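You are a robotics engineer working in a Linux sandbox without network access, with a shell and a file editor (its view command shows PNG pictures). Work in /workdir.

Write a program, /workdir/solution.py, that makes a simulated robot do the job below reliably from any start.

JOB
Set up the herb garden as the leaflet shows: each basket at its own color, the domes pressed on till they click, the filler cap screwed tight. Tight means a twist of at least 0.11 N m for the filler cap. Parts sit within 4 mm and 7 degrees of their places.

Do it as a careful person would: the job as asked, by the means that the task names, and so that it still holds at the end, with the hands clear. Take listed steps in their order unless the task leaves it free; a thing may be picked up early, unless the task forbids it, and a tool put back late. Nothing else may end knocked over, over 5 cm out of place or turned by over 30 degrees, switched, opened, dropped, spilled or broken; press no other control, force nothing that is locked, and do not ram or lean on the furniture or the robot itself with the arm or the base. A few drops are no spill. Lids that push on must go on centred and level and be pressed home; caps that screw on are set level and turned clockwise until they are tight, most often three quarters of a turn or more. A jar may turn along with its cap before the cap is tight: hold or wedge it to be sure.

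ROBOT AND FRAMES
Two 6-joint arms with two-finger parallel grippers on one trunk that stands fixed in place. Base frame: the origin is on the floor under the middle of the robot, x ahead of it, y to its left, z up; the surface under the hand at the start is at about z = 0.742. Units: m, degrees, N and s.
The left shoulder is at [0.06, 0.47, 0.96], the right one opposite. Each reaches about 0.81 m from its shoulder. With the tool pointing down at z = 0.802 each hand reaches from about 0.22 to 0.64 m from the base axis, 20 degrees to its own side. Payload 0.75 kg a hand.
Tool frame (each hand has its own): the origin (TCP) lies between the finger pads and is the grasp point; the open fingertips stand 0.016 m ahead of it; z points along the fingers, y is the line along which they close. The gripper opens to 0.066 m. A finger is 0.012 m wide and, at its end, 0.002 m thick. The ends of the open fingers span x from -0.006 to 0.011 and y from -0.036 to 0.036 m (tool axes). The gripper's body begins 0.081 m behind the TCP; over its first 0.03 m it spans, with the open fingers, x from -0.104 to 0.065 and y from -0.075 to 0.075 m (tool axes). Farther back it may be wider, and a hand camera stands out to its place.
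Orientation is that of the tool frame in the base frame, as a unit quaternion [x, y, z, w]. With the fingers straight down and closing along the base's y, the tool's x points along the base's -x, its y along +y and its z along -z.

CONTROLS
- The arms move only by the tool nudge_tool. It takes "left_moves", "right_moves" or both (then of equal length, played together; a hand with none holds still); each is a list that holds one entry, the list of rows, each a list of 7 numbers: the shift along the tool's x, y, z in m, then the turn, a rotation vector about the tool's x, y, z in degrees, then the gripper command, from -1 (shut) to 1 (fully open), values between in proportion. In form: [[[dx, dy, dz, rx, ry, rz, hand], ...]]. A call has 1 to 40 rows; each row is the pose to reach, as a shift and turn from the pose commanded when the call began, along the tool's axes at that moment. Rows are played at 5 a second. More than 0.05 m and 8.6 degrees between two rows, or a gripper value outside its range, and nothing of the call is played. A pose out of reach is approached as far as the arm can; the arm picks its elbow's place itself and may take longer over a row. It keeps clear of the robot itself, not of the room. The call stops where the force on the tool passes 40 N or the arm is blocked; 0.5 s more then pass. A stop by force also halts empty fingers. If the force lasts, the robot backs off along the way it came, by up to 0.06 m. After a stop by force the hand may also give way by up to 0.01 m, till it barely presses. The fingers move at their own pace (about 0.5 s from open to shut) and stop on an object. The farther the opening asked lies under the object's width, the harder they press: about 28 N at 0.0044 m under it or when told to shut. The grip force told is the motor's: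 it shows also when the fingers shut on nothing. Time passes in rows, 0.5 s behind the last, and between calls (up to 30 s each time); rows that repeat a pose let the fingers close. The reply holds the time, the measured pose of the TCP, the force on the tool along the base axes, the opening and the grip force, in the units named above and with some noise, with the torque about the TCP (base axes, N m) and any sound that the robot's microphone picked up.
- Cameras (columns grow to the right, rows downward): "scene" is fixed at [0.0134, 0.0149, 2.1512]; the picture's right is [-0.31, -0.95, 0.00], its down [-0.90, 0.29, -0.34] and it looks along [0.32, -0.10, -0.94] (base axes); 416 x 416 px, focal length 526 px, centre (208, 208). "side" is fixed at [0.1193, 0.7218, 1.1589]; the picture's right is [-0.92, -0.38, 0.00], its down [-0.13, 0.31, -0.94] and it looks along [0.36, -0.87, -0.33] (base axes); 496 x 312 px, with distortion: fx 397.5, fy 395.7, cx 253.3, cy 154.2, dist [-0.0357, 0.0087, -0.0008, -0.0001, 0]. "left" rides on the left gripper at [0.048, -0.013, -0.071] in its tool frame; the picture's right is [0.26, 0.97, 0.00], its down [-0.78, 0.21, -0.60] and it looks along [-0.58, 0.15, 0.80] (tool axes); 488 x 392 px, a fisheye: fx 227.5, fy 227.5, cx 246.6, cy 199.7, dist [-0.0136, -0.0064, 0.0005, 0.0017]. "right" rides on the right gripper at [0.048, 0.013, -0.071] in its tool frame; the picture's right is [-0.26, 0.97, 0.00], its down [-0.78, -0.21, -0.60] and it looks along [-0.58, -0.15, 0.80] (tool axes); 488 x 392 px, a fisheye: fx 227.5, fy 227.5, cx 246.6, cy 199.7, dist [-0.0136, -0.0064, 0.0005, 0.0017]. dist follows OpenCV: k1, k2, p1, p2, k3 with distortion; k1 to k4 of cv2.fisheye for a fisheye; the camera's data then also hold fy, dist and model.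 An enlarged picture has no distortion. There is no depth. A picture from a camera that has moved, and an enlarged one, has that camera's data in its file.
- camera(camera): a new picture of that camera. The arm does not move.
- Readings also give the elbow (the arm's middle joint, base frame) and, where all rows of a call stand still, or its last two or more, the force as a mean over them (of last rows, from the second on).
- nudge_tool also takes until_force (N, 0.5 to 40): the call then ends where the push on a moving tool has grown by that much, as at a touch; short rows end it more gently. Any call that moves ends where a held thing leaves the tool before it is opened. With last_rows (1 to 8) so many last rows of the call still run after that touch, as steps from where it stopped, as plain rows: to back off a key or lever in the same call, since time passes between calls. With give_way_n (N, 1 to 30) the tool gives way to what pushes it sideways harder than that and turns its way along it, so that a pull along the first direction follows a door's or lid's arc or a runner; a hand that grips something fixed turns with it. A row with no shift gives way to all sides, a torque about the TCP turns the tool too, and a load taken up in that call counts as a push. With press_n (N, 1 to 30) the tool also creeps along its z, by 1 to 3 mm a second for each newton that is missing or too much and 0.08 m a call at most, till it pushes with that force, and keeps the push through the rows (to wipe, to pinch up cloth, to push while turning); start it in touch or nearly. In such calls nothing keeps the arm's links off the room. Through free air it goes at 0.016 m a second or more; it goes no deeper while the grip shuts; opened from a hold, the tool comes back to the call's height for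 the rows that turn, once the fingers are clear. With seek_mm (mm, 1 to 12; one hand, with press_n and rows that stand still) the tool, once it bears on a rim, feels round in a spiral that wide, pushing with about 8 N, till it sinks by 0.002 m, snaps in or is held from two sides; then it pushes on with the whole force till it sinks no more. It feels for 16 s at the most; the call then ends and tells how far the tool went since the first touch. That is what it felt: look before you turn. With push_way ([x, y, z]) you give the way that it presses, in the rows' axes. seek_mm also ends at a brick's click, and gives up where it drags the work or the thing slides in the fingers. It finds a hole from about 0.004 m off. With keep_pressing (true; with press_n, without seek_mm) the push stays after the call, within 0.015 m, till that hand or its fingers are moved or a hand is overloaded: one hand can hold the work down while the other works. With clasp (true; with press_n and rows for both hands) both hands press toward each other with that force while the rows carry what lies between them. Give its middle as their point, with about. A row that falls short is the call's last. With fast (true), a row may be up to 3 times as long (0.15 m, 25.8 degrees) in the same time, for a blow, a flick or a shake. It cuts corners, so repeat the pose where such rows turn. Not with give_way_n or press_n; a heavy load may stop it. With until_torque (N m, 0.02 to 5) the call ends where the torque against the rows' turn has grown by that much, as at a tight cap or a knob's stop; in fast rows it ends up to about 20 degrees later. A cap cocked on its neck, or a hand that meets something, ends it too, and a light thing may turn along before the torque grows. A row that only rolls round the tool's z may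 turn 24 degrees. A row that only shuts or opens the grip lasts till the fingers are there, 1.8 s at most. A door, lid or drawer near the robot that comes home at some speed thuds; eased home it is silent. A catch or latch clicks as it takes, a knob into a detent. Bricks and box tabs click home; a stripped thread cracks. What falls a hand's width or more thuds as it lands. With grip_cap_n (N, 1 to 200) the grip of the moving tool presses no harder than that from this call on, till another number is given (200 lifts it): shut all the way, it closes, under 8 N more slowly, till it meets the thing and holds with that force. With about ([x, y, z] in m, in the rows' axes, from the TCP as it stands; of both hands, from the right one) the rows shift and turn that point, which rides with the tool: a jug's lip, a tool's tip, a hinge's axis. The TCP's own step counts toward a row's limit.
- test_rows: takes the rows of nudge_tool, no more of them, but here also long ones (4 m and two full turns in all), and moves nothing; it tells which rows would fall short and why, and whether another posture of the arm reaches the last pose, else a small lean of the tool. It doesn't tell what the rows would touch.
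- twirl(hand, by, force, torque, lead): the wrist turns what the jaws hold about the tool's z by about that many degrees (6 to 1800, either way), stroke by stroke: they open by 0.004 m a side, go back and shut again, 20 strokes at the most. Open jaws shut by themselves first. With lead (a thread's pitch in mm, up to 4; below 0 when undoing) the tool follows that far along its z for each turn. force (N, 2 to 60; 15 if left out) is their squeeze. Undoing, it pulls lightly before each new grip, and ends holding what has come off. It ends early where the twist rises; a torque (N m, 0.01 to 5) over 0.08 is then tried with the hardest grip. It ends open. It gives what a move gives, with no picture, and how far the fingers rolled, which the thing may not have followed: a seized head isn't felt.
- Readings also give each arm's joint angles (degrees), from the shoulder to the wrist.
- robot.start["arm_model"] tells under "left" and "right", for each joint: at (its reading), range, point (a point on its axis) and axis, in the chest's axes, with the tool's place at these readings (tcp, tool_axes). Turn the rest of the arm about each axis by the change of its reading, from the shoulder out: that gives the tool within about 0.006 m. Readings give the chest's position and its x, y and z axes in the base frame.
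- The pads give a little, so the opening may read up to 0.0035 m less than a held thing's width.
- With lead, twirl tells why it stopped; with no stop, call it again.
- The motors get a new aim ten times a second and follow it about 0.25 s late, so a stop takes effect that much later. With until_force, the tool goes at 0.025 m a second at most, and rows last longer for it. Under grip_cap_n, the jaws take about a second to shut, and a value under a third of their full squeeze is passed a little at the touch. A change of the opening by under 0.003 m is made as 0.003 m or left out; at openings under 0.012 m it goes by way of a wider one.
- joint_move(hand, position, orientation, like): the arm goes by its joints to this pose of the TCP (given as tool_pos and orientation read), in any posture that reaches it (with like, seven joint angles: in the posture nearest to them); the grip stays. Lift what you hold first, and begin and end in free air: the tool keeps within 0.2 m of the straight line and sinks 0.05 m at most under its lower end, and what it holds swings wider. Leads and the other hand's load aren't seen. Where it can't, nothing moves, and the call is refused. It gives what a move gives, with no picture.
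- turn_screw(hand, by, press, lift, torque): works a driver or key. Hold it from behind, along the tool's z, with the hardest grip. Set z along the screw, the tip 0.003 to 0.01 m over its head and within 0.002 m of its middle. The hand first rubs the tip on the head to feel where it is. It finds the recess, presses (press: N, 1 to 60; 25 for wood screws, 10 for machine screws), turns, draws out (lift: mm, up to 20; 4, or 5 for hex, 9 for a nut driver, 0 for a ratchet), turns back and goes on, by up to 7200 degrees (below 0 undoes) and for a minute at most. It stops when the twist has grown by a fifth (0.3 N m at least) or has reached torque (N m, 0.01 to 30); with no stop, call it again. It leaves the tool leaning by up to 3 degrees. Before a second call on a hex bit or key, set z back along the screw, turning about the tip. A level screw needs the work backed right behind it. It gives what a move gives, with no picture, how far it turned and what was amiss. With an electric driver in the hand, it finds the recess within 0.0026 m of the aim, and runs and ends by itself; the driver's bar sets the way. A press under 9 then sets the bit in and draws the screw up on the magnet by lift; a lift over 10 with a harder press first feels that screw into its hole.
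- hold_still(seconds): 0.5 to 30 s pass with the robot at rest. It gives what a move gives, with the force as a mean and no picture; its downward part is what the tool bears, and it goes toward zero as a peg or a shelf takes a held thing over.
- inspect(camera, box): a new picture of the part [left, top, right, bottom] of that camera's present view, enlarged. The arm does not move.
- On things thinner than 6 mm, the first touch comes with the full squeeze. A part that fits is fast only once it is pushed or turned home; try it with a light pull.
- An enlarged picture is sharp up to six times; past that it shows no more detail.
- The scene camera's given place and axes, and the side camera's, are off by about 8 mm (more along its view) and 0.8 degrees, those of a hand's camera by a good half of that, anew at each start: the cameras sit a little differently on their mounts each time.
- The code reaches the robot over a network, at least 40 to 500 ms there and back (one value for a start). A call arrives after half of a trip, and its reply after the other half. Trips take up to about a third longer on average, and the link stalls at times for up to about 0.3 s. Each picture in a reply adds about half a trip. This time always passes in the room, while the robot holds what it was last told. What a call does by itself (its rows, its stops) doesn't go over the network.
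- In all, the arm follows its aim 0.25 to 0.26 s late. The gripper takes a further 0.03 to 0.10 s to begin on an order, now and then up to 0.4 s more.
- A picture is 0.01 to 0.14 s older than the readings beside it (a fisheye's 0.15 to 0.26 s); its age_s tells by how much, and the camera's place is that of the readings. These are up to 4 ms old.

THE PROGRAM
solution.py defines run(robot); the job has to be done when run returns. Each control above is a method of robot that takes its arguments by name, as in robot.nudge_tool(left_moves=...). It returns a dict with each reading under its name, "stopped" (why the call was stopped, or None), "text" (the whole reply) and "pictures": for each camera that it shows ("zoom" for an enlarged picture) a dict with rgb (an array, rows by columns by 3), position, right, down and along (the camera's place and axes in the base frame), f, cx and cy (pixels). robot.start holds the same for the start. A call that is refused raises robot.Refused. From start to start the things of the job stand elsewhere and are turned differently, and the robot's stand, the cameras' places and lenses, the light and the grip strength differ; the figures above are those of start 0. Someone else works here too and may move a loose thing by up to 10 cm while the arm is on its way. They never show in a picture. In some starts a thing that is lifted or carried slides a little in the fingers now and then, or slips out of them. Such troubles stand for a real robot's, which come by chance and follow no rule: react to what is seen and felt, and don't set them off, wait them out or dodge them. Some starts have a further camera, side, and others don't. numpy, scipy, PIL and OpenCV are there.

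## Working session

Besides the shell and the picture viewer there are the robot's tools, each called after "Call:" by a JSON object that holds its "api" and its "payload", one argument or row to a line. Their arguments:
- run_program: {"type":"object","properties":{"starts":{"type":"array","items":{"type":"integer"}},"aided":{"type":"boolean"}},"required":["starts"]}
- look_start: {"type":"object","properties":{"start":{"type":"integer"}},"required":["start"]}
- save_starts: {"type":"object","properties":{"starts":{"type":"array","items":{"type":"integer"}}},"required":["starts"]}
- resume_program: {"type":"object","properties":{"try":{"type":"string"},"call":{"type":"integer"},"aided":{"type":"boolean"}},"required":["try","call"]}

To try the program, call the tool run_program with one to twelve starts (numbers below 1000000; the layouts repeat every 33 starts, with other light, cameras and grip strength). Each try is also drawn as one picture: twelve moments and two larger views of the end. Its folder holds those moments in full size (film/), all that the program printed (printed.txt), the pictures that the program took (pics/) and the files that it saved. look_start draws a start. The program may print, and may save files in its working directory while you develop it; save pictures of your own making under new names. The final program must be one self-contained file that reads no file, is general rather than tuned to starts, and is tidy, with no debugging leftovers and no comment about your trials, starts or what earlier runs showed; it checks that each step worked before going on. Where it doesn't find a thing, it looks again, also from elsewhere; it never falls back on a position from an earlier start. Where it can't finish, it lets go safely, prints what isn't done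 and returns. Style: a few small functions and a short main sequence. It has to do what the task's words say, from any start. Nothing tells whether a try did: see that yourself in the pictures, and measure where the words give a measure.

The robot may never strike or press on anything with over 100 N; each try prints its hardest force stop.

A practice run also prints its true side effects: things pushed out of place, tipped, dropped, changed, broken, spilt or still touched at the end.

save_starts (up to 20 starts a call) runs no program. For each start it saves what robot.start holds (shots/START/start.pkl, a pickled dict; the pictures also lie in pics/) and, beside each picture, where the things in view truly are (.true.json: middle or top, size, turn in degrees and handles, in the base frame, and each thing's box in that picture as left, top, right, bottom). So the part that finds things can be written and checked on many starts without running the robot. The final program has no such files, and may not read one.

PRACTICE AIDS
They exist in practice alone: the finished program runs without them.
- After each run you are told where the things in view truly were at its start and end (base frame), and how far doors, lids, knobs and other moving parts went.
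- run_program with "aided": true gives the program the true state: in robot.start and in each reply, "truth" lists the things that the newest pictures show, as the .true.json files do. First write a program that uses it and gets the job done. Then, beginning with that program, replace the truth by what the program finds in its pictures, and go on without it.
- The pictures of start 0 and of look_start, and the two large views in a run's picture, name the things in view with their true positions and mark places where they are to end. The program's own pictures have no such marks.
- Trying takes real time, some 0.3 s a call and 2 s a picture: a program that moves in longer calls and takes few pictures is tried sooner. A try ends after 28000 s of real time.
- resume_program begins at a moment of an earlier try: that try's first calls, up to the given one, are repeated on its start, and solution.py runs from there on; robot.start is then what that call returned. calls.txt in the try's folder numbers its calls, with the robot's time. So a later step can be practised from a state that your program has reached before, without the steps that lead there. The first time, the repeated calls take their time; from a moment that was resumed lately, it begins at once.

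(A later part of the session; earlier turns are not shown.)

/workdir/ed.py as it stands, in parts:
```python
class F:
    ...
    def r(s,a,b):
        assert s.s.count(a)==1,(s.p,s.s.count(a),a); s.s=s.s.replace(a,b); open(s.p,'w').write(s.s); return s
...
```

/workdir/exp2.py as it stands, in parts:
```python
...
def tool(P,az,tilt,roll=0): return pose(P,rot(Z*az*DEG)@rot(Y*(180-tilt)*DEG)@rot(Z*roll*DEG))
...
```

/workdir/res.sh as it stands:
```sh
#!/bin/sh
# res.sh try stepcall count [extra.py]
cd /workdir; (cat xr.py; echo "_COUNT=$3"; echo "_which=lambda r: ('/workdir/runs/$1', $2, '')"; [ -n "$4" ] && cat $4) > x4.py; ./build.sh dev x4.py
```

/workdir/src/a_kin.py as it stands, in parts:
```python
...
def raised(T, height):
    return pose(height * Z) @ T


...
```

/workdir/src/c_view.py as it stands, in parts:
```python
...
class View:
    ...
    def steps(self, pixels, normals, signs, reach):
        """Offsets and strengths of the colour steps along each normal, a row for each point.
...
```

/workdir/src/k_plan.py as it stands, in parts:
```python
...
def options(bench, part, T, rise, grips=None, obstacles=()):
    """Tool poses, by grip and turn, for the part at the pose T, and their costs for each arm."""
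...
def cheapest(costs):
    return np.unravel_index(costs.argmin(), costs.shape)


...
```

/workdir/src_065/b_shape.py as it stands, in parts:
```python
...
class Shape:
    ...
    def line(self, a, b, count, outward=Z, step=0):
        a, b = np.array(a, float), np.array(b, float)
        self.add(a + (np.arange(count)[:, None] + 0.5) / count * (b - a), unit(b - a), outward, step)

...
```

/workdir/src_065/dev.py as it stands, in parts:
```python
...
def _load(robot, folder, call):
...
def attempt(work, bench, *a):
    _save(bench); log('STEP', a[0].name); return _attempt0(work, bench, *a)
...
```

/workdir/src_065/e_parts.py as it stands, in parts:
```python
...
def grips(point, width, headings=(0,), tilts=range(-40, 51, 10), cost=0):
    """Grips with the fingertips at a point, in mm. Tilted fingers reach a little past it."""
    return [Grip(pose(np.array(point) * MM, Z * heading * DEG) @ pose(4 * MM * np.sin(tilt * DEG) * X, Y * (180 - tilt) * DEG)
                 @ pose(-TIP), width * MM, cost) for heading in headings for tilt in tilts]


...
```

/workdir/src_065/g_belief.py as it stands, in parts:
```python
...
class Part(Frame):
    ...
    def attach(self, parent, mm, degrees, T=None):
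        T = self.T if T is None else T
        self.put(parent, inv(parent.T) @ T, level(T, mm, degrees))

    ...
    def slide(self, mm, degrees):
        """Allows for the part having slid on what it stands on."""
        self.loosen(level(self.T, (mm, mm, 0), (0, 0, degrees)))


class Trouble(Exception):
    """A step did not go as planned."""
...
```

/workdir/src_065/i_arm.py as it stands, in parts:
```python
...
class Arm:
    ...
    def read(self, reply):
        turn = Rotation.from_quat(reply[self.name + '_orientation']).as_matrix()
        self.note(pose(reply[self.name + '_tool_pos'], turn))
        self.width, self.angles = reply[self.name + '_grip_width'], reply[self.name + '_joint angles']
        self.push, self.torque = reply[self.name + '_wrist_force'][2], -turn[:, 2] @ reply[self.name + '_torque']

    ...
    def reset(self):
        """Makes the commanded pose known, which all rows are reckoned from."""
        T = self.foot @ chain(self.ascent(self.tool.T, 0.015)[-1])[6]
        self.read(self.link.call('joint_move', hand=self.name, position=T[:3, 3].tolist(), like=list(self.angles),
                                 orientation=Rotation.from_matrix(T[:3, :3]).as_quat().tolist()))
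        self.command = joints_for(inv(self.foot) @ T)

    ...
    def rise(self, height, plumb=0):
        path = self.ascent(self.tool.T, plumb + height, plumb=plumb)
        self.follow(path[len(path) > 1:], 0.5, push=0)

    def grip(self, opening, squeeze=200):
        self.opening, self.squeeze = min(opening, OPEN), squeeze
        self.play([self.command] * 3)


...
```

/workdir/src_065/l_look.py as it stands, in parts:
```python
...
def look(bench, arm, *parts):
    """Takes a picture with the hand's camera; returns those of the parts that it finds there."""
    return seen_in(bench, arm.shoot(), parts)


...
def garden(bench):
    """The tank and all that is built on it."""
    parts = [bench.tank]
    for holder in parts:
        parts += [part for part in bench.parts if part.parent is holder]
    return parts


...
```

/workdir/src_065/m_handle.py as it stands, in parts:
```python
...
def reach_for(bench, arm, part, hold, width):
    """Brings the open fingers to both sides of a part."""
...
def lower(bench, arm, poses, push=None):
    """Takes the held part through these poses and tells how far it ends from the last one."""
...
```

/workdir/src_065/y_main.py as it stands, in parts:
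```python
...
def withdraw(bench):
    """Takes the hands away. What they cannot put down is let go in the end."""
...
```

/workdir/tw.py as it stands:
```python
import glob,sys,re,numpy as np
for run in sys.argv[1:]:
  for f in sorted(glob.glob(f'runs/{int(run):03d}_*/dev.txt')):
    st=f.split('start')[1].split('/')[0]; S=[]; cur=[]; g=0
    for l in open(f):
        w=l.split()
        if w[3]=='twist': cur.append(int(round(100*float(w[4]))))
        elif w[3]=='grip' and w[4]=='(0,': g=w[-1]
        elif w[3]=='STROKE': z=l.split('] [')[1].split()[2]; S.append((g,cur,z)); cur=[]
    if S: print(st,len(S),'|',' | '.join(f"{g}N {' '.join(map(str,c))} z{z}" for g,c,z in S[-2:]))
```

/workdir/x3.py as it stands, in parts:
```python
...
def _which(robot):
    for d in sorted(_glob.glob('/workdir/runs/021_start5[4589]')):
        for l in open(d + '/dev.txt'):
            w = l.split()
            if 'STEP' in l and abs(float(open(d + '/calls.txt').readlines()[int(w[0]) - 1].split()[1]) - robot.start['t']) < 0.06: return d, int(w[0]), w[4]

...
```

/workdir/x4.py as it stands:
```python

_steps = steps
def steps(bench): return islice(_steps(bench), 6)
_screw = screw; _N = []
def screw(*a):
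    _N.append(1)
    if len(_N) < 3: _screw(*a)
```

Call:
{"api": "resume_program", "payload": {
  "try": "065_start199",
  "call": 196
}}

```text
start 199: the program ran to its end; ended at 421 s after 2 calls; force stops 0; side effects: hg cap is still touched; picture: runs/069_start199/film.png
truly, at the start (base frame, m): herb garden tank middle [0.465, -0.088, 0.765], turned -90.0 degrees; garden pump middle [0.591, -0.305, 0.755], turned 111.0 degrees; herb garden deck middle [0.29, 0.15, 0.747], turned -92.0 degrees; green pod basket middle [0.358, -0.319, 0.757], turned -141.0 degrees; peat sponge middle [0.317, -0.109, 0.76], turned -175.0 degrees; yellow pod basket middle [0.356, -0.043, 0.757], turned -2.0 degrees; peat sponge middle [0.521, 0.122, 0.76], turned -154.0 degrees; blue pod basket middle [0.347, -0.394, 0.757], turned -126.0 degrees; peat sponge middle [0.595, -0.121, 0.76], turned 35.0 degrees; purple pod basket middle [0.286, -0.215, 0.757], turned 132.0 degrees; peat sponge middle [0.368, -0.529, 0.76], turned 101.0 degrees; orange pod basket middle [0.253, -0.137, 0.757], turned -81.0 degrees; peat sponge middle [0.501, -0.293, 0.76], turned -126.0 degrees; lamp post middle [0.333, -0.461, 0.74], turned -95.0 degrees; grow lamp middle [0.558, -0.46, 0.747], turned 19.0 degrees; filler cap middle [0.427, -0.325, 0.74], turned -62.0 degrees
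truly, at the end (base frame, m): herb garden tank middle [0.465, -0.088, 0.765], turned -90.0 degrees; garden pump middle [0.476, -0.018, 0.761], turned 89.0 degrees; herb garden deck middle [0.452, -0.087, 0.807], turned -91.0 degrees; green pod basket middle [0.358, -0.319, 0.757], turned -141.0 degrees; peat sponge middle [0.317, -0.109, 0.76], turned -175.0 degrees; yellow pod basket middle [0.356, -0.043, 0.757], turned -2.0 degrees; peat sponge middle [0.521, 0.122, 0.76], turned -154.0 degrees; blue pod basket middle [0.347, -0.394, 0.757], turned -126.0 degrees; peat sponge middle [0.595, -0.121, 0.76], turned 35.0 degrees; purple pod basket middle [0.286, -0.215, 0.757], turned 132.0 degrees; peat sponge middle [0.368, -0.529, 0.76], turned 101.0 degrees; orange pod basket middle [0.253, -0.137, 0.757], turned -81.0 degrees; peat sponge middle [0.501, -0.293, 0.76], turned -126.0 degrees; lamp post middle [0.333, -0.461, 0.74], turned -95.0 degrees; grow lamp middle [0.558, -0.46, 0.747], turned 19.0 degrees; filler cap middle [0.485, -0.187, 0.811], turned 41.0 degrees
pos [0.4908, -0.183, 0.823] z [-0.12 -0.14 -0.98] F [-10.1, -6.6, 8.2] T [0.09, -0.11, 0.09] twist 0.084 w 0.0317 25.8 [34.8, 49.8, 0.0, 57.5, -2.8, 83.2, 4.3]
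TEXT right joints allow a turn about the tool's z of: [170.0, -180.0]
pos [0.4908, -0.183, 0.8229] z [-0.12 -0.14 -0.98] F [-9.6, -6.6, 7.4] T [0.07, -0.16, 0.0] twist -0.014 w 0.0317 25.5 [34.8, 49.8, 0.0, 57.5, -2.8, 83.2, 4.6]
```

Call:
{"api": "resume_program", "payload": {
  "try": "065_start199",
  "call": 119
}}

```text
start 199: the program ran to its end; ended at 227 s after 2 calls; force stops 0; side effects: none; picture: runs/070_start199/film.png
truly, at the start (base frame, m): herb garden tank middle [0.465, -0.088, 0.765], turned -90.0 degrees; garden pump middle [0.591, -0.305, 0.755], turned 111.0 degrees; herb garden deck middle [0.29, 0.15, 0.747], turned -92.0 degrees; green pod basket middle [0.358, -0.319, 0.757], turned -141.0 degrees; peat sponge middle [0.317, -0.109, 0.76], turned -175.0 degrees; yellow pod basket middle [0.356, -0.043, 0.757], turned -2.0 degrees; peat sponge middle [0.521, 0.122, 0.76], turned -154.0 degrees; blue pod basket middle [0.347, -0.394, 0.757], turned -126.0 degrees; peat sponge middle [0.595, -0.121, 0.76], turned 35.0 degrees; purple pod basket middle [0.286, -0.215, 0.757], turned 132.0 degrees; peat sponge middle [0.368, -0.529, 0.76], turned 101.0 degrees; orange pod basket middle [0.253, -0.137, 0.757], turned -81.0 degrees; peat sponge middle [0.501, -0.293, 0.76], turned -126.0 degrees; lamp post middle [0.333, -0.461, 0.74], turned -95.0 degrees; grow lamp middle [0.558, -0.46, 0.747], turned 19.0 degrees; filler cap middle [0.427, -0.325, 0.74], turned -62.0 degrees
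truly, at the end (base frame, m): herb garden tank middle [0.465, -0.089, 0.765], turned -90.0 degrees; garden pump middle [0.476, -0.018, 0.761], turned 89.0 degrees; herb garden deck middle [0.453, -0.087, 0.807], turned -90.0 degrees; green pod basket middle [0.358, -0.319, 0.757], turned -141.0 degrees; peat sponge middle [0.317, -0.109, 0.76], turned -175.0 degrees; yellow pod basket middle [0.356, -0.043, 0.757], turned -2.0 degrees; peat sponge middle [0.521, 0.122, 0.76], turned -154.0 degrees; blue pod basket middle [0.347, -0.394, 0.757], turned -126.0 degrees; peat sponge middle [0.595, -0.121, 0.76], turned 35.0 degrees; purple pod basket middle [0.286, -0.215, 0.757], turned 132.0 degrees; peat sponge middle [0.368, -0.529, 0.76], turned 101.0 degrees; orange pod basket middle [0.253, -0.137, 0.757], turned -81.0 degrees; peat sponge middle [0.501, -0.293, 0.76], turned -126.0 degrees; lamp post middle [0.333, -0.461, 0.74], turned -95.0 degrees; grow lamp middle [0.558, -0.46, 0.747], turned 19.0 degrees; filler cap middle [0.484, -0.188, 0.811], turned -28.0 degrees
pos [0.4807, -0.1805, 0.8243] z [ 0.18 -0.13 -0.97] F [-6.8, -5.7, 0.9] T [0.03, -0.1, 0.06] twist 0.040 w 0.0429 0.1 [39.4, 38.1, 0.0, 79.8, -14.7, 59.5, -106.0]
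TEXT taken
pos [0.4807, -0.1804, 0.8242] z [ 0.18 -0.13 -0.97] F [-5.9, -5.8, 0.9] T [0.03, -0.1, 0.04] twist 0.020 w 0.0429 0.0 [39.4, 38.2, 0.0, 79.7, -14.7, 59.5, -106.0]
```

Call:
{"api": "resume_program", "payload": {
  "try": "065_start199",
  "call": 130
}}

```text
start 199: the program ran to its end; ended at 255 s after 2 calls; force stops 0; side effects: none; picture: runs/071_start199/film.png
truly, at the start (base frame, m): herb garden tank middle [0.465, -0.088, 0.765], turned -90.0 degrees; garden pump middle [0.591, -0.305, 0.755], turned 111.0 degrees; herb garden deck middle [0.29, 0.15, 0.747], turned -92.0 degrees; green pod basket middle [0.358, -0.319, 0.757], turned -141.0 degrees; peat sponge middle [0.317, -0.109, 0.76], turned -175.0 degrees; yellow pod basket middle [0.356, -0.043, 0.757], turned -2.0 degrees; peat sponge middle [0.521, 0.122, 0.76], turned -154.0 degrees; blue pod basket middle [0.347, -0.394, 0.757], turned -126.0 degrees; peat sponge middle [0.595, -0.121, 0.76], turned 35.0 degrees; purple pod basket middle [0.286, -0.215, 0.757], turned 132.0 degrees; peat sponge middle [0.368, -0.529, 0.76], turned 101.0 degrees; orange pod basket middle [0.253, -0.137, 0.757], turned -81.0 degrees; peat sponge middle [0.501, -0.293, 0.76], turned -126.0 degrees; lamp post middle [0.333, -0.461, 0.74], turned -95.0 degrees; grow lamp middle [0.558, -0.46, 0.747], turned 19.0 degrees; filler cap middle [0.427, -0.325, 0.74], turned -62.0 degrees
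truly, at the end (base frame, m): herb garden tank middle [0.465, -0.088, 0.765], turned -90.0 degrees; garden pump middle [0.476, -0.018, 0.761], turned 89.0 degrees; herb garden deck middle [0.452, -0.088, 0.807], turned -91.0 degrees; green pod basket middle [0.358, -0.319, 0.757], turned -141.0 degrees; peat sponge middle [0.317, -0.109, 0.76], turned -175.0 degrees; yellow pod basket middle [0.356, -0.043, 0.757], turned -2.0 degrees; peat sponge middle [0.521, 0.122, 0.76], turned -154.0 degrees; blue pod basket middle [0.347, -0.394, 0.757], turned -126.0 degrees; peat sponge middle [0.595, -0.121, 0.76], turned 35.0 degrees; purple pod basket middle [0.286, -0.215, 0.757], turned 132.0 degrees; peat sponge middle [0.368, -0.529, 0.76], turned 101.0 degrees; orange pod basket middle [0.253, -0.137, 0.757], turned -81.0 degrees; peat sponge middle [0.501, -0.293, 0.76], turned -126.0 degrees; lamp post middle [0.333, -0.461, 0.74], turned -95.0 degrees; grow lamp middle [0.558, -0.46, 0.747], turned 19.0 degrees; filler cap middle [0.484, -0.187, 0.811], turned 126.0 degrees
pos [0.48, -0.1795, 0.8241] z [ 0.18 -0.13 -0.97] F [7.8, 6.7, -2.8] T [-0.17, 0.11, 0.01] twist 0.055 w 0.0522 0.1 [39.6, 38.2, 0.0, 79.8, -14.7, 59.5, -105.9]
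TEXT taken
pos [0.48, -0.1795, 0.8241] z [ 0.18 -0.13 -0.97] F [8.7, 6.7, -2.7] T [-0.18, 0.11, -0.02] twist 0.028 w 0.0522 0.0 [39.6, 38.2, 0.0, 79.8, -14.7, 59.5, -105.9]
```

```bash
cd /workdir && grep -h "TEXT" runs/0*/dev.txt | sed 's/^.*TEXT//' | sed 's/[0-9.-]\+/N/g' | sort | uniq -c | sort -rn | head -20
```

```text
   4401  stops so far: N, the hardest at N N
    708  heard: snap
     42  hardest press of base, trunk or arm so far: N N
     38  the right wrist leant on something, up to N N
     35  heard: thud
     28  stopped in row N (right hand): the force on the tool passed its limit at N N (the readings are from after the stop); the commanded pose is now the measured one
     24  stopped in row N (right hand): the held thing left the tool; the commanded pose is now the measured one
     23  stopped in row N (left hand): the force on the tool passed its limit at N N (the readings are from after the stop); the commanded pose is now the measured one
      8  stopped in row N (left hand): the held thing left the tool; the commanded pose is now the measured one
      7  stopped in row N (right hand): the arm was blocked (hand on something outside); the commanded pose is now the measured one
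      6  strokes: N
      6  fingers rolled: N
      4  heard: thud, thud
      3  left hand out of reach, approached as far as the arm can: row N (row N: joint N at its end (N is at the shoulder); short by N m and N degrees)
      2  stopped in row N (right hand): the arm was blocked; the commanded pose is now the measured one
      2  right hand out of reach, approached as far as the arm can: row N (row N: the arm would meet the robot's body; short by N m and N degrees)
      1  stopped in row N (right hand): the torque grew by the amount asked; the commanded pose is now the measured one
      1  stopped in row N (left hand): the force on the tool passed its limit at N N (the readings are from after the stop) (hand on the robot's body); the commanded pose is now the measured one
```

```bash
cd /workdir; for f in runs/0[456]*/dev.txt; do grep -m1 "PLACED filler cap" $f | sed "s|^|$(dirname $f | cut -d/ -f2) |" ; done | sed 's/\[/ /; s/\]/ /' | awk '{printf "%s:%s  ", $1, $10}' | sed 's/_start/\//g' | fold -w 200; echo; python3 tw.py 57 58 60 64 66 | awk '$2>5'
```

```text
042/105:-5.2  042/106:-6.  042/108:-4.9  042/109:-5.7  042/110:-5.3  042/111:-5.8  042/112:-5.1  042/113:-5.6  042/114:-5.7  042/115:-5.4  042/116:-6.  046/113:-5.3  046/114:-5.7  046/92:-5.2  046/99:
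-5.6  048/117:-6.  048/118:-5.  048/119:-5.5  048/120:-5.3  048/121:-5.6  048/122:-5.4  048/123:-5.5  048/124:-5.5  048/125:-5.3  048/126:-5.3  048/127:-6.  048/128:-5.5  049/129:-5.5  049/130:-4.8  0
49/131:-5.9  049/132:-5.7  049/133:-5.8  049/134:-5.  049/140:-5.1  049/141:-5.5  049/142:-6.  049/149:-5.4  049/150:-5.1  054/127:-5.8  054/99:-5.7  056/132:-5.7  056/89:-5.1  056/95:-5.2  056/99:-5.
3  057/135:-5.7  057/136:-5.8  057/137:-5.  057/138:-5.7  057/139:-5.5  057/144:-4.3  057/145:-5.2  057/146:-5.3  057/147:-5.6  057/148:-4.9  057/151:-5.5  057/152:-5.5  058/153:-5.3  058/154:-5.  058
/155:-5.7  058/156:-5.8  058/157:-5.4  058/158:-5.3  058/159:-5.4  058/160:-5.2  058/161:-5.9  058/162:-5.7  058/163:-5.6  058/164:-5.9  060/165:-5.  060/166:-5.  060/167:-5.2  060/168:-5.4  060/169:-
5.6  060/170:-5.8  060/172:-5.3  060/173:-5.6  060/174:-5.  060/175:-6.1  060/176:-5.2  061/171:-0.1  062/171:0.  063/171:0.1  064/177:-0.1  064/178:-0.4  064/179:0.2  064/180:-0.2  064/181:-0.2  064/
182:-0.2  064/183:0.2  064/184:0.2  064/185:0.1  064/186:-0.1  064/187:-0.4  064/188:-0.2  066/199:-0.1  
146 6 | 15.5N 0 6 0 17 22 z12.4 | 15.6N 32 22 z11.5
147 13 | 16.3N 4 24 z11.6 | 15.8N 20 29 z11.1
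152 7 | 17.8N -4 2 -9 23 z12.3 | 16.8N 18 10 22 19 z11.3
153 8 | 25.3N 21 17 12 21 15 21 z11.5 | 25.5N 19 25 z11.5
160 7 | 15.7N 22 13 10 21 13 z11.6 | 27.7N 29 20 z11.3
162 7 | 15.9N 20 16 15 16 23 z11. | 26.3N 28 17 28 27 z10.9
164 11 | 15.4N 6 10 10 z10.9 | 27.7N 19 41 z10.8
173 7 | 19.2N 5 -3 -2 20 z12.3 | 19.1N 18 20 18 z11.3
176 46 | 31.0N 26 z11.6 | 30.7N 24 z11.5
179 6 | 16.6N -3 1 2 14 26 z12.2 | 15.9N 25 25 z11.1
180 11 | 15.9N 11 10 26 z10.9 | 26.1N 13 21 27 z10.9
185 7 | 16.3N 23 17 21 16 23 z11.5 | 25.8N 37 36 z11.5
186 6 | 18.2N -2 -7 -8 9 24 z12.2 | 17.9N 28 18 z11.2
```

Call:
{"api": "resume_program", "payload": {
  "try": "065_start199",
  "call": 109
}}

```text
start 199: the program ran to its end; ended at 211 s after 2 calls; force stops 0; side effects: hg cap is still touched; picture: runs/072_start199/film.png
truly, at the start (base frame, m): herb garden tank middle [0.465, -0.088, 0.765], turned -90.0 degrees; garden pump middle [0.591, -0.305, 0.755], turned 111.0 degrees; herb garden deck middle [0.29, 0.15, 0.747], turned -92.0 degrees; green pod basket middle [0.358, -0.319, 0.757], turned -141.0 degrees; peat sponge middle [0.317, -0.109, 0.76], turned -175.0 degrees; yellow pod basket middle [0.356, -0.043, 0.757], turned -2.0 degrees; peat sponge middle [0.521, 0.122, 0.76], turned -154.0 degrees; blue pod basket middle [0.347, -0.394, 0.757], turned -126.0 degrees; peat sponge middle [0.595, -0.121, 0.76], turned 35.0 degrees; purple pod basket middle [0.286, -0.215, 0.757], turned 132.0 degrees; peat sponge middle [0.368, -0.529, 0.76], turned 101.0 degrees; orange pod basket middle [0.253, -0.137, 0.757], turned -81.0 degrees; peat sponge middle [0.501, -0.293, 0.76], turned -126.0 degrees; lamp post middle [0.333, -0.461, 0.74],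 turned -95.0 degrees; grow lamp middle [0.558, -0.46, 0.747], turned 19.0 degrees; filler cap middle [0.427, -0.325, 0.74], turned -62.0 degrees
truly, at the end (base frame, m): herb garden tank middle [0.465, -0.089, 0.765], turned -90.0 degrees; garden pump middle [0.476, -0.018, 0.761], turned 89.0 degrees; herb garden deck middle [0.453, -0.088, 0.807], turned -91.0 degrees; green pod basket middle [0.358, -0.319, 0.757], turned -141.0 degrees; peat sponge middle [0.317, -0.109, 0.76], turned -175.0 degrees; yellow pod basket middle [0.356, -0.043, 0.757], turned -2.0 degrees; peat sponge middle [0.521, 0.122, 0.76], turned -154.0 degrees; blue pod basket middle [0.347, -0.394, 0.757], turned -126.0 degrees; peat sponge middle [0.595, -0.121, 0.76], turned 35.0 degrees; purple pod basket middle [0.286, -0.215, 0.757], turned 132.0 degrees; peat sponge middle [0.368, -0.529, 0.76], turned 101.0 degrees; orange pod basket middle [0.253, -0.137, 0.757], turned -81.0 degrees; peat sponge middle [0.501, -0.293, 0.76], turned -126.0 degrees; lamp post middle [0.333, -0.461, 0.74], turned -95.0 degrees; grow lamp middle [0.558, -0.46, 0.747], turned 19.0 degrees; filler cap middle [0.485, -0.187, 0.82], turned -47.0 degrees
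pos [0.4903, -0.181, 0.8305] z [ 0.07 -0.07 -1.  ] F [1.1, 1.3, 10.2] T [-0.23, 0.25, -0.04] twist -0.007 w 0.0317 17.2 [36.0, 40.5, 0.0, 73.2, -6.0, 65.5, 5.9]
TEXT taken
pos [0.4903, -0.181, 0.8305] z [ 0.07 -0.07 -1.  ] F [1.9, 1.3, 10.1] T [-0.23, 0.23, -0.06] twist -0.028 w 0.0317 17.7 [36.0, 40.5, 0.0, 73.2, -6.0, 65.5, 5.9]
```

```bash
cd /workdir && cat xr.py; cat ed.py; cat build.sh; grep -n "STEP filler\|STEP lamp\|STEP grow" runs/064_start17[789]/dev.txt runs/066*/dev.txt; cat src/g_belief.py | sed -n 1,200p | grep -v '^$' | sed -n 60,175p
```

```text
import glob as _glob
def _which(robot):
    for d in sorted(_glob.glob('/workdir/runs/*_start*'))[::-1]:
        try: calls = open(d + '/calls.txt').readlines(); lines = [l for l in open(d + '/dev.txt') if ' STEP ' in l]
        except Exception: continue
        if not _glob.glob(d + '/found.pkl'): continue
        for l in lines:
            w = l.split()
            if abs(float(calls[int(w[0]) - 1].split()[1]) - robot.start['t']) < 0.051:
                s = _pickle.load(open(d + '/log.pkl', 'rb'))[2]
                if np.allclose(s['chest position'], robot.start.get('chest position', s['chest position']), atol=2e-3): return d, int(w[0]), w[4]
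def _run(robot):
    d, call, name = _which(robot); print(d, call, name); bench = _load(robot, d, call); count = _COUNT
    try:
        for part, seat in steps(bench):
            if part.parent is not seat.holder or (part is bench.deck and count < _COUNT):
                attempt(install, bench, part, seat); count -= 1
                if not count: break
    except Trouble as t: print('Stopped', t)
    withdraw(bench)
def left_to_right(parts):
    return sorted(parts, key=lambda part: (not isinstance(part.parent, Part), -part.T[1, 3]))
class F:
    def __init__(s,name): s.p='/workdir/src/'+name+'.py'; s.s=open(s.p).read()
    def r(s,a,b):
        assert s.s.count(a)==1,(s.p,s.s.count(a),a); s.s=s.s.replace(a,b); open(s.p,'w').write(s.s); return s
    def between(s,a,b,new):
        i=s.s.index(a); j=s.s.index(b,i) if b else len(s.s); s.s=s.s[:i]+new+s.s[j:]; open(s.p,'w').write(s.s); return s
#!/bin/sh
cd /workdir; if [ "$1" = dev ]; then cat src/[a-y]_*.py src/dev.py $2 > solution.py; else cat src/[a-y]_*.py > solution.py; fi; python3 -m py_compile solution.py; wc -l solution.py
mkdir -p /tmp/chk && cd /tmp/chk && python3 -c "import runpy; runpy.run_path('/workdir/solution.py')['run']" && echo loads
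runs/064_start177/dev.txt:221:  92  159 p43 STEP filler cap
runs/064_start177/dev.txt:251: 110  186 p50 STEP filler cap
runs/064_start177/dev.txt:1727: 625 1065 p233 STEP lamp
runs/064_start178/dev.txt:215: 104  192 p53 STEP filler cap
runs/064_start178/dev.txt:249: 124  227 p61 STEP filler cap
runs/064_start178/dev.txt:1683: 648 1198 p247 STEP lamp
runs/064_start179/dev.txt:228: 117  200 p57 STEP filler cap
runs/064_start179/dev.txt:293: 151  258 p73 STEP filler cap
runs/064_start179/dev.txt:1812: 720 1187 p283 STEP lamp
runs/066_start199/dev.txt:233: 119  223 p58 STEP filler cap
runs/066_start199/dev.txt:267: 139  257 p66 STEP filler cap
        return carry(pose(self.T[:3, 3])) @ J
def level(T, mm, degrees):
    """A spread given along the base's axes, in the axes of the pose T."""
    A = carry(pose(turn=T[:3, :3].T))
    return A @ spread(mm, degrees) @ A.T
class Part(Frame):
    """A thing of the kit. It has no parent while it is not known where it is. tried lists the grips used on it,
    missed the poses at which it was sought in vain. landing is about where it came down after a fall."""
    def __init__(self, belief, name, kind, colour):
        self.name, self.kind, self.colour = name, kind, colour
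        self.tried, self.missed, self.lost_at, self.landing = [], [], None, None
        super().__init__(belief, None, pose(), spread(0, 0))
    @property
    def located(self):
        return self.parent.located if isinstance(self.parent, Part) else self.parent is not None
    @property
    def middle(self):
        return apply(self.T, self.kind.middle)
    @property
    def toppled(self):
        return self.T[2, :3] @ self.kind.rests[0][2, :3] < 0.9
    @property
    def grips(self):
        return self.kind.grips + (self.kind.fallen if self.toppled else [])
    def loosen(self, cov):
        """How a slim part is turned about its own axis shows too poorly to be left to the pictures."""
        free = np.r_[np.ones(5), not self.kind.slim]
        super().loosen(cov * free * free[:, None])
    def attach(self, parent, mm, degrees, T=None):
        T = self.T if T is None else T
        self.put(parent, inv(parent.T) @ T, level(T, mm, degrees))
    def forget(self):
        self.put(None, pose(), spread(0, 0))
    def lose(self):
        if self.located:
            self.lost_at, self.landing = self.middle, None if self.landing is None else self.T
        self.forget()
    def surprise(self, wary):
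        """How much speaks against the part being found at its present pose."""
        again = sum(np.linalg.norm((T - self.T)[:3, 3]) < 0.015 and T[2, :3] @ self.T[2, :3] > 0.9 for T in self.missed)
        far = 0.25 if self.lost_at is None else min(0.1 + np.linalg.norm(self.middle - self.lost_at), 0.4)
        return wary * far + min(0.09 * (again + self.toppled) ** 2, 0.5)
    def jolt(self):
        """How the part may move unnoticed: by sliding on the table, in the fingers or in its seat."""
        if not self.parent.parent:
            return level(self.T, (5, 5, 0.2), (0.2, 0.2, 4))
        if isinstance(self.parent, Part):
            return spread((1.5, 1.5, 3), 3)
        A = carry(inv(self.local) @ pose(TIP))
        return A @ spread((3, 0.5, 4), (4, 12, 4)) @ A.T + level(self.T, (0, 0, 3.5), 0)
    def slide(self, mm, degrees):
        """Allows for the part having slid on what it stands on."""
        self.loosen(level(self.T, (mm, mm, 0), (0, 0, degrees)))
class Trouble(Exception):
    """A step did not go as planned."""
MISHAPS = Trouble, ValueError, IndexError, cv2.error  # the sums may fail on a picture that shows nothing of use
class Link:
    """Calls the robot's controls and counts the clicks that it hears."""
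    def __init__(self, robot):
        self.robot, self.start, self.clicks = robot, robot.start, 0
    def call(self, control, **arguments):
        try:
            reply = getattr(self.robot, control)(**arguments)
        except self.robot.Refused as refusal:
            raise Trouble(refusal) from refusal
        self.clicks += any(sound in reply['text'] for sound in ('click', 'snap'))
        return reply
class Camera(Frame):
    def __init__(self, link, name, belief, parent, local, cov):
        super().__init__(belief, parent, local, cov)
        self.link, self.name, self.fingers = link, name, Shape()
    def shoot(self):
        self.whole = View(self.link.call('camera', camera=self.name)['pictures'][self.name], self)
        return self.whole
    def zoom(self, middle, half):
        """An enlarged picture of a square of the last whole one."""
        size = self.whole.size
        half = np.clip(half, size[0] / 12, size.min() / 2)
        middle = np.clip(middle, half, size - half)
        reply = self.link.call('inspect', camera=self.name, box=np.r_[middle - half, middle + half].astype(int).tolist())
        return View(reply['pictures']['zoom'], self, self.whole)
```

```bash
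cd /workdir && python3 - <<'E'
import glob
out=[]
for f in sorted(glob.glob('runs/0[56]*/dev.txt')):
    on=False; L=[]
    for l in open(f):
        if 'STEP' in l: on='filler' in l
        if on and 'LOWER' in l:
            w=l.split(); 
            if int(w[4])<=1: L.append(w[8])
        if on and 'FALL' in l: L.append('|')
    if L: out.append(f.split('start')[1].split('/')[0]+':'+','.join(L))
print('  '.join(out))
E
```

```text
107:4.7,5.1,5.1,4.8,4.9,5.0,4.8,4.9,5.1,4.8,4.9,5.3,5.0,5.3,5.2,5.0,5.0,4.9,5.1,5.1,5.0,5.4,5.4,5.2,6.0,5.2,5.4,5.2,5.2,5.2,5.2,5.1,5.4,5.2,5.5,5.5,5.5,5.3,4.7,5.2,5.1,5.3,5.3,5.3,5.3,5.1,5.1,5.2,5.1,5.3,5.0,5.3,4.9,5.1,5.0,5.2,5.3,5.1,5.1,5.1,5.2,5.1,5.2,5.6,5.3,5.5,4.7,5.2,5.3,5.1,5.3,5.2,5.1,5.1,5.3,5.4,5.2,5.2,5.1,5.2,4.8,5.1,5.0,5.1,5.0,5.2,4.8,5.0,5.1,5.1,5.2,4.9,5.1,5.0,6.4,5.2,5.2,5.2,5.5,5.3,5.4,5.4,5.4,5.4,5.4,5.5,5.4,5.5,4.8,5.2,4.9,5.0,4.9,5.0,5.1,5.1,5.0,5.0,5.1,5.0,5.1,5.0,5.8,5.3,5.3,5.1,5.1,5.2,5.1,5.6,5.6,5.5,5.3,5.6,5.3,5.3,5.2,5.3,5.4,5.2,5.2,5.0,5.2,5.3,5.2,5.9,5.7,5.2,5.3,5.3  112:5.5,5.6,5.6,5.6,5.5,5.5,5.6,5.8,5.7,5.6,5.7,5.6,5.6,5.6,-1.3,|  127:2.5,-0.1,|  132:4.5,4.6,4.2,4.6,4.6,4.5,4.5,4.5,4.6,4.5,4.7,4.7,4.9,4.7,4.4,4.9,4.9,4.9,5.1,4.9,4.8,4.6,4.9,4.9,4.9,5.0,4.9,5.0,4.9,5.0,4.9,5.2,5.1,5.2,5.1,5.0,5.0,5.0,5.1,4.9,5.1,5.2,4.4,4.8,5.0,4.7,4.6,5.0,5.0,4.9,5.0,4.9,5.0,5.0,4.9,4.8,6.1,5.7,4.9,5.2,5.0,5.0,5.1,5.1,5.1,5.1,5.2,5.2,5.2,5.1,4.8,4.6,5.1,5.0,4.9,5.0,5.0,5.0,5.1,4.9,5.1,5.2,5.1,5.2,4.5,5.0,5.2,4.9,5.1,5.0,5.0,5.0,5.1,5.0,5.0,4.9,5.1,4.9,4.6,4.9,4.9,4.8,4.9,4.9,4.7,4.9,5.0,4.6,4.7,5.0,4.9,4.9,4.5,4.9,4.8,4.8,4.9,4.9,4.8,4.9,4.8,4.8,4.8,4.8,4.8,4.9,5.4,5.2,5.2,5.1,5.2,5.2,5.1,5.1,5.1,5.2,5.1,5.1,5.3,5.2  143:6.1,5.5,5.2,5.4,5.6,5.6,5.4,5.4,5.5,5.4,5.6,5.6,5.6,5.7,6.2,5.9,5.8,5.8,5.9,5.8,5.9,5.9,5.8,5.9,5.6,5.7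,5.7,5.7,4.5,5.0,4.9,4.8,4.8,4.9,4.6,4.9,5.9,4.7,4.8,4.8,4.8,4.8,7.1,6.1,5.8,5.9,5.8,5.7,5.8,5.7,5.9,5.7,5.6,5.6,5.6,5.8,4.3,4.7,4.6,4.7,4.7,4.5,4.7,4.6,4.9,4.6,4.5,4.6,4.7,4.6,4.1,4.6,6.7,4.5,4.4,4.6,4.6,4.5,4.5,4.6,4.4,4.6,4.6,5.8,5.5,5.6,4.7,5.4,5.4,5.3,5.5,5.3,5.5,5.3,5.4,5.5,5.5,6.8,5.6,5.4,5.5,5.4,5.2,5.4,5.7,5.4,5.2,6.1,5.7,5.5,5.2,4.4,4.6,4.7,4.7,4.7,4.7,4.7,4.7,4.7,4.7,4.8,4.7,4.8,4.8  99:1.7,|  132:-0.9,|  89:2.8,3.3,2.8,2.5,2.8,-0.0,|  95:1.2,|  99:-0.8,|  135:-0.4,|  136:-0.6,|  137:-0.2,|  138:-0.5,|  139:2.1,2.6,2.9,-0.2,|  144:-0.5,|  145:-0.5,|  146:2.6,2.8,3.3,0.6,|  147:0.4,|  148:2.3,2.5,-0.1,|  151:0.1,|  152:2.9,3.7,0.9,|  153:-0.4,|  154:-0.5,|  155:1.8,-0.1,|  156:-0.2,|  157:-0.8,|  158:-0.8,|  159:-0.7,|  160:3.5,3.1,0.2,|  161:0.9,|  162:2.9,2.5,0.1,|  163:-0.3,0.2,-1.0,|  164:0.8,|  165:-0.6,|  166:2.3,1.4,|  167:2.5,0.2,|  168:0.1,|  169:1.9,-0.2,|  170:-0.2,|  171:2.3,2.6,1.7,0.1,0.1,-0.2,-0.2,0.0,-0.1,-0.0,0.1,|  172:0.1,|  173:-0.2,|  174:1.8,-0.3,|  175:1.8,|  176:0.4,|  171:2.3,2.6,1.7,|  171:2.3,2.6,1.7,0.1,0.1,-0.2,-0.2,0.0,-0.1,-0.0,0.1,|  171:2.3,2.6,1.7,0.1,0.1,-0.2,-0.2,0.0,-0.1,-0.0,0.1,|  177:-0.6,|  178:-0.4,|  179:3.2,0.3,|  180:2.6,|  181:2.6,2.2,2.2,2.7,-0.3,|  182:2.3,2.3,2.2,-0.1,|  183:-0.5,|  184:2.6,3.0,0.3,|  185:2.3,2.5,2.4,2.8,0.0,|  186:2.2,2.5,2.4,2.8,2.7,2.6,2.9,2.5,1.7,|  187:-0.6,|  188:-0.6,|  199:-0.9,|
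```

```bash
cd /workdir && diff -rq src src_065; cat > t.py <<'E'
from ed import F
f=F('n_finish')
f.r('''def stroke(arm, cap, holds, squeeze):''','''def bottomed(cap):
    return cap.local[2, 3] < (DECK_TOP + 2) * MM


def thread(bench, cap, seat):
    """Makes sure that a loose cap rests on its thread: one that has dropped past it is lifted and set on again."""
    if not bottomed(cap):
        return
    tools, costs = options(bench, cap, cap.T, 0.02)
    a, g, k = cheapest(costs)
    arm = bench.arms[a]
    reach_for(bench, arm, cap, inv(cap.T) @ tools[g, k], cap.grips[g].width)
    arm.grip(0, cap.kind.squeeze)
    start = raised(arm.tool.T, (seat.T - cap.T)[2, 3])
    arm.line(raised(start, 2 * MM), push=0)
    arm.line(start, push=2)
    arm.grip(arm.width + SPARE)
    arm.rise(0.04)
    cap.attach(seat.holder, (1.5, 1.5, 4), 3, raised(seat.T, -3 * MM))
    if cap not in look(bench, arm, *garden(bench)) or bottomed(cap):
        raise Trouble('its thread does not catch')


def stroke(arm, cap, holds, squeeze):''')
f.r("if sum(firm[-2:]) == 2 and cap.local[2, 3] < (DECK_TOP + 2) * MM:","if sum(firm[-2:]) == 2 and bottomed(cap):")
f.r("""    raise Trouble('it does not get tight')""","""    thread(bench, cap, seat)
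    raise Trouble('it does not get tight')""")
F('y_main').r("for fasten in (None, screw):","for fasten in (thread, screw):")
E
python3 t.py && cat > x9.py <<'E'

# harness: the first time, the cap is pushed quickly / let go too high
_enter0, _sink0, _once = enter, sink, []
def enter(bench, arm, seat):
    if arm.load is bench.cap and not _once:
        for _ in range(3): lower(bench, arm, raised(seat.T, 7 * MM)[None])
    else: _enter0(bench, arm, seat)
def sink(bench, arm, seat):
    if arm.load is bench.cap and not _once:
        _once.append(1); return 10 * MM
    return _sink0(bench, arm, seat)
def _run(robot):
    d, call, name = _which(robot); bench = _load(robot, d, call)
    try:
        for part, seat in islice(steps(bench), 2, 6): attempt(install, bench, part, seat)
    except Trouble as t: print('Stopped', t)
    withdraw(bench)
E
./res.sh 066_start199 119 1 x9.py
```

```text
Files src/a_kin.py and src_065/a_kin.py differ
Files src/c_view.py and src_065/c_view.py differ
2299 solution.py
loads
```

Call:
{"api": "resume_program", "payload": {
  "try": "066_start199",
  "call": 119
}}

```text
start 199: the program ran to its end; ended at 390 s after 73 calls; force stops 0; side effects: none; picture: runs/073_start199/film.png
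truly, at the start (base frame, m): herb garden tank middle [0.465, -0.088, 0.765], turned -90.0 degrees; garden pump middle [0.591, -0.305, 0.755], turned 111.0 degrees; herb garden deck middle [0.29, 0.15, 0.747], turned -92.0 degrees; green pod basket middle [0.358, -0.319, 0.757], turned -141.0 degrees; peat sponge middle [0.317, -0.109, 0.76], turned -175.0 degrees; yellow pod basket middle [0.356, -0.043, 0.757], turned -2.0 degrees; peat sponge middle [0.521, 0.122, 0.76], turned -154.0 degrees; blue pod basket middle [0.347, -0.394, 0.757], turned -126.0 degrees; peat sponge middle [0.595, -0.121, 0.76], turned 35.0 degrees; purple pod basket middle [0.286, -0.215, 0.757], turned 132.0 degrees; peat sponge middle [0.368, -0.529, 0.76], turned 101.0 degrees; orange pod basket middle [0.253, -0.137, 0.757], turned -81.0 degrees; peat sponge middle [0.501, -0.293, 0.76], turned -126.0 degrees; lamp post middle [0.333, -0.461, 0.74], turned -95.0 degrees; grow lamp middle [0.558, -0.46, 0.747], turned 19.0 degrees; filler cap middle [0.427, -0.325, 0.74], turned -62.0 degrees
truly, at the end (base frame, m): herb garden tank middle [0.465, -0.089, 0.765], turned -90.0 degrees; garden pump middle [0.476, -0.019, 0.761], turned 90.0 degrees; herb garden deck middle [0.452, -0.088, 0.807], turned -91.0 degrees; green pod basket middle [0.358, -0.319, 0.757], turned -141.0 degrees; peat sponge middle [0.317, -0.109, 0.76], turned -175.0 degrees; yellow pod basket middle [0.356, -0.043, 0.757], turned -2.0 degrees; peat sponge middle [0.521, 0.122, 0.76], turned -154.0 degrees; blue pod basket middle [0.347, -0.394, 0.757], turned -126.0 degrees; peat sponge middle [0.595, -0.121, 0.76], turned 35.0 degrees; purple pod basket middle [0.286, -0.215, 0.757], turned 132.0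 degrees; peat sponge middle [0.368, -0.529, 0.76], turned 101.0 degrees; orange pod basket middle [0.253, -0.137, 0.757], turned -81.0 degrees; peat sponge middle [0.501, -0.293, 0.76], turned -126.0 degrees; lamp post middle [0.333, -0.461, 0.74], turned -95.0 degrees; grow lamp middle [0.558, -0.46, 0.747], turned 19.0 degrees; filler cap middle [0.484, -0.189, 0.811], turned -48.0 degrees
```

```bash
cd /workdir && grep -E "STEP|LOWER|PLACED|TROUBLE|STROKE|fit .* filler|TEXT" runs/073_start199/dev.txt | cut -c1-150 | head -40
```

```text
   0    0 p0 STEP filler cap
   3  233 p1    fit right filler cap 0.95 61 m 1.15 [ 0.2 -0.2 -0.4  0.  -0.  -0. ]
   6  237 p2    fit right filler cap 0.95 60 m 1.23 [ 0.   0.2 -0.2 -0.1  0.  -0. ]
   9  242 p3    fit right filler cap 0.92 51 m 1.21 [ 1.2 -1.4  0.1  1.   1.1  0. ]
  11  245 p4    fit right filler cap 0.92 50 m 1.20 [ 0.2 -0.3  0.2 -0.3  0.5  0. ]
  13  248 p5    fit right filler cap 0.96 50 m 1.21 [-0.  -0.1  0.1  0.2  0.3  0. ]
  13  248 p5  LOWER 7 beside 0.9 above 5.9 [ 0.8 -0.2  5.9 -0.1  0.3 -0.1] ()
  15  250 p6    fit right filler cap 0.93 50 m 1.20 [-0.  -0.   0.  -0.1  0.   0. ]
  15  250 p6  LOWER 7 beside 0.5 above 5.8 [ 0.3  0.3  5.8 -0.3  0.2 -0.1] ()
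  17  252 p7    fit right filler cap 0.93 50 m 1.20 [ 0.  -0.   0.1 -0.   0.   0. ]
  17  252 p7  LOWER 7 beside 0.4 above 6.5 [ 0.2 -0.3  6.5  0.1  0.  -0.1] ()
  20  257 p8    fit right filler cap 0.98 61 m 1.24 [ 0.   0.4  2.5 -0.4  1.1 -0. ]
  20  257 p8 PLACED filler cap [ 0.3  0.2 -0.8 -0.4  1.2 -0. ]
  20  257 p8 STEP deck
  20  257 p8 PLACED deck [ 0.4 -0.7 -0.2 -0.  -0.  -0.2]
  20  257 p8 STEP filler cap
  22  262 p9    fit right filler cap 0.87 60 m 1.04 [-0.1  0.2  0.9  0.2 -0.1  0. ]
  25  266 p10    fit right filler cap 0.93 59 m 1.23 [-0.1 -0.1  0.1  0.1 -0.2  0. ]
  35  295 p10  STROKE [0 0 0 0 0 0 0] [100.3  33.1  16.5  -0.1   0.9  -0. ]
  36  295 p11    fit right filler cap 0.93 60 m 1.13 [ 0.1  0.6 -0.9 -0.  -0.1  0. ]
  47  326 p11  STROKE [0 0 0 0 0 0 0] [100.4  33.5  15.6  -0.1   0.8  -0. ]
  48  326 p12    fit right filler cap 0.95 59 m 1.17 [ 0.2  0.3 -1.5 -0.2 -0.   0. ]
  59  356 p12  STROKE [0 0 0 0 0 0 0] [100.5  33.6  14.2  -0.3   0.8  -0. ]
  60  356 p13    fit right filler cap 0.97 59 m 1.15 [-0.1  0.1 -1.8 -0.1 -0.2  0. ]
  68  377 p13  STROKE [0 0 1 1] [100.4  33.7  12.6  -0.4   0.6  -0. ]
  69  377 p14    fit right filler cap 0.96 59 m 1.22 [ 0.1 -0.  -1.1  0.2  0.1 -0. ]
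  70  380 p14 PLACED filler cap [ 0.5  0.6 -5.1 -0.2  0.6 -0. ]
  70  380 p14 STEP deck
  70  380 p14 PLACED deck [ 0.4 -0.4 -0.3 -0.   0.   0.1]
```

```bash
cd /workdir && cat > x9.py <<'E'

def _run(robot):
    now = robot.start; d, call, name = _which(robot); bench = _load(robot, d, call)
    try:
        for arm in bench.arms:
            arm.read(now); arm.opening = min(arm.width, OPEN); arm.reset()
        arm.rise(0.025)
        bench.tank.slide(3, 2); bench.cap.attach(bench.deck, (1.5, 1.5, 3), 3, raised(bench.cap.T, 2 * MM))
        log('SEEN', [p.name for p in look(bench, arm, *garden(bench))], bench.cap.local[:3, 3] / MM)
        for part, seat in islice(steps(bench), 2, 6): attempt(install, bench, part, seat)
    except Trouble as t: print('Stopped', t)
    withdraw(bench)
E
./res.sh 066_start199 139 1 x9.py
```

```text
2294 solution.py
loads
```

Call:
{"api": "resume_program", "payload": {
  "try": "065_start199",
  "call": 119
}}

```text
start 199: the program ran to its end; ended at 618 s after 165 calls; force stops 0; side effects: none; picture: runs/074_start199/film.png
truly, at the start (base frame, m): herb garden tank middle [0.465, -0.088, 0.765], turned -90.0 degrees; garden pump middle [0.591, -0.305, 0.755], turned 111.0 degrees; herb garden deck middle [0.29, 0.15, 0.747], turned -92.0 degrees; green pod basket middle [0.358, -0.319, 0.757], turned -141.0 degrees; peat sponge middle [0.317, -0.109, 0.76], turned -175.0 degrees; yellow pod basket middle [0.356, -0.043, 0.757], turned -2.0 degrees; peat sponge middle [0.521, 0.122, 0.76], turned -154.0 degrees; blue pod basket middle [0.347, -0.394, 0.757], turned -126.0 degrees; peat sponge middle [0.595, -0.121, 0.76], turned 35.0 degrees; purple pod basket middle [0.286, -0.215, 0.757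], turned 132.0 degrees; peat sponge middle [0.368, -0.529, 0.76], turned 101.0 degrees; orange pod basket middle [0.253, -0.137, 0.757], turned -81.0 degrees; peat sponge middle [0.501, -0.293, 0.76], turned -126.0 degrees; lamp post middle [0.333, -0.461, 0.74], turned -95.0 degrees; grow lamp middle [0.558, -0.46, 0.747], turned 19.0 degrees; filler cap middle [0.427, -0.325, 0.74], turned -62.0 degrees
truly, at the end (base frame, m): herb garden tank middle [0.465, -0.089, 0.765], turned -91.0 degrees; garden pump middle [0.476, -0.018, 0.761], turned 89.0 degrees; herb garden deck middle [0.452, -0.09, 0.807], turned -91.0 degrees; green pod basket middle [0.358, -0.319, 0.757], turned -141.0 degrees; peat sponge middle [0.317, -0.109, 0.76], turned -175.0 degrees; yellow pod basket middle [0.356, -0.043, 0.757], turned -2.0 degrees; peat sponge middle [0.521, 0.122, 0.76], turned -154.0 degrees; blue pod basket middle [0.347, -0.394, 0.757], turned -126.0 degrees; peat sponge middle [0.595, -0.121, 0.76], turned 35.0 degrees; purple pod basket middle [0.286, -0.215, 0.757], turned 132.0 degrees; peat sponge middle [0.368, -0.529, 0.76], turned 101.0 degrees; orange pod basket middle [0.253, -0.137, 0.757], turned -81.0 degrees; peat sponge middle [0.501, -0.293, 0.76], turned -126.0 degrees; lamp post middle [0.333, -0.461, 0.74], turned -95.0 degrees; grow lamp middle [0.558, -0.46, 0.747], turned 19.0 degrees; filler cap middle [0.483, -0.19, 0.811], turned -51.0 degrees
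filler cap: it does not get tight
```

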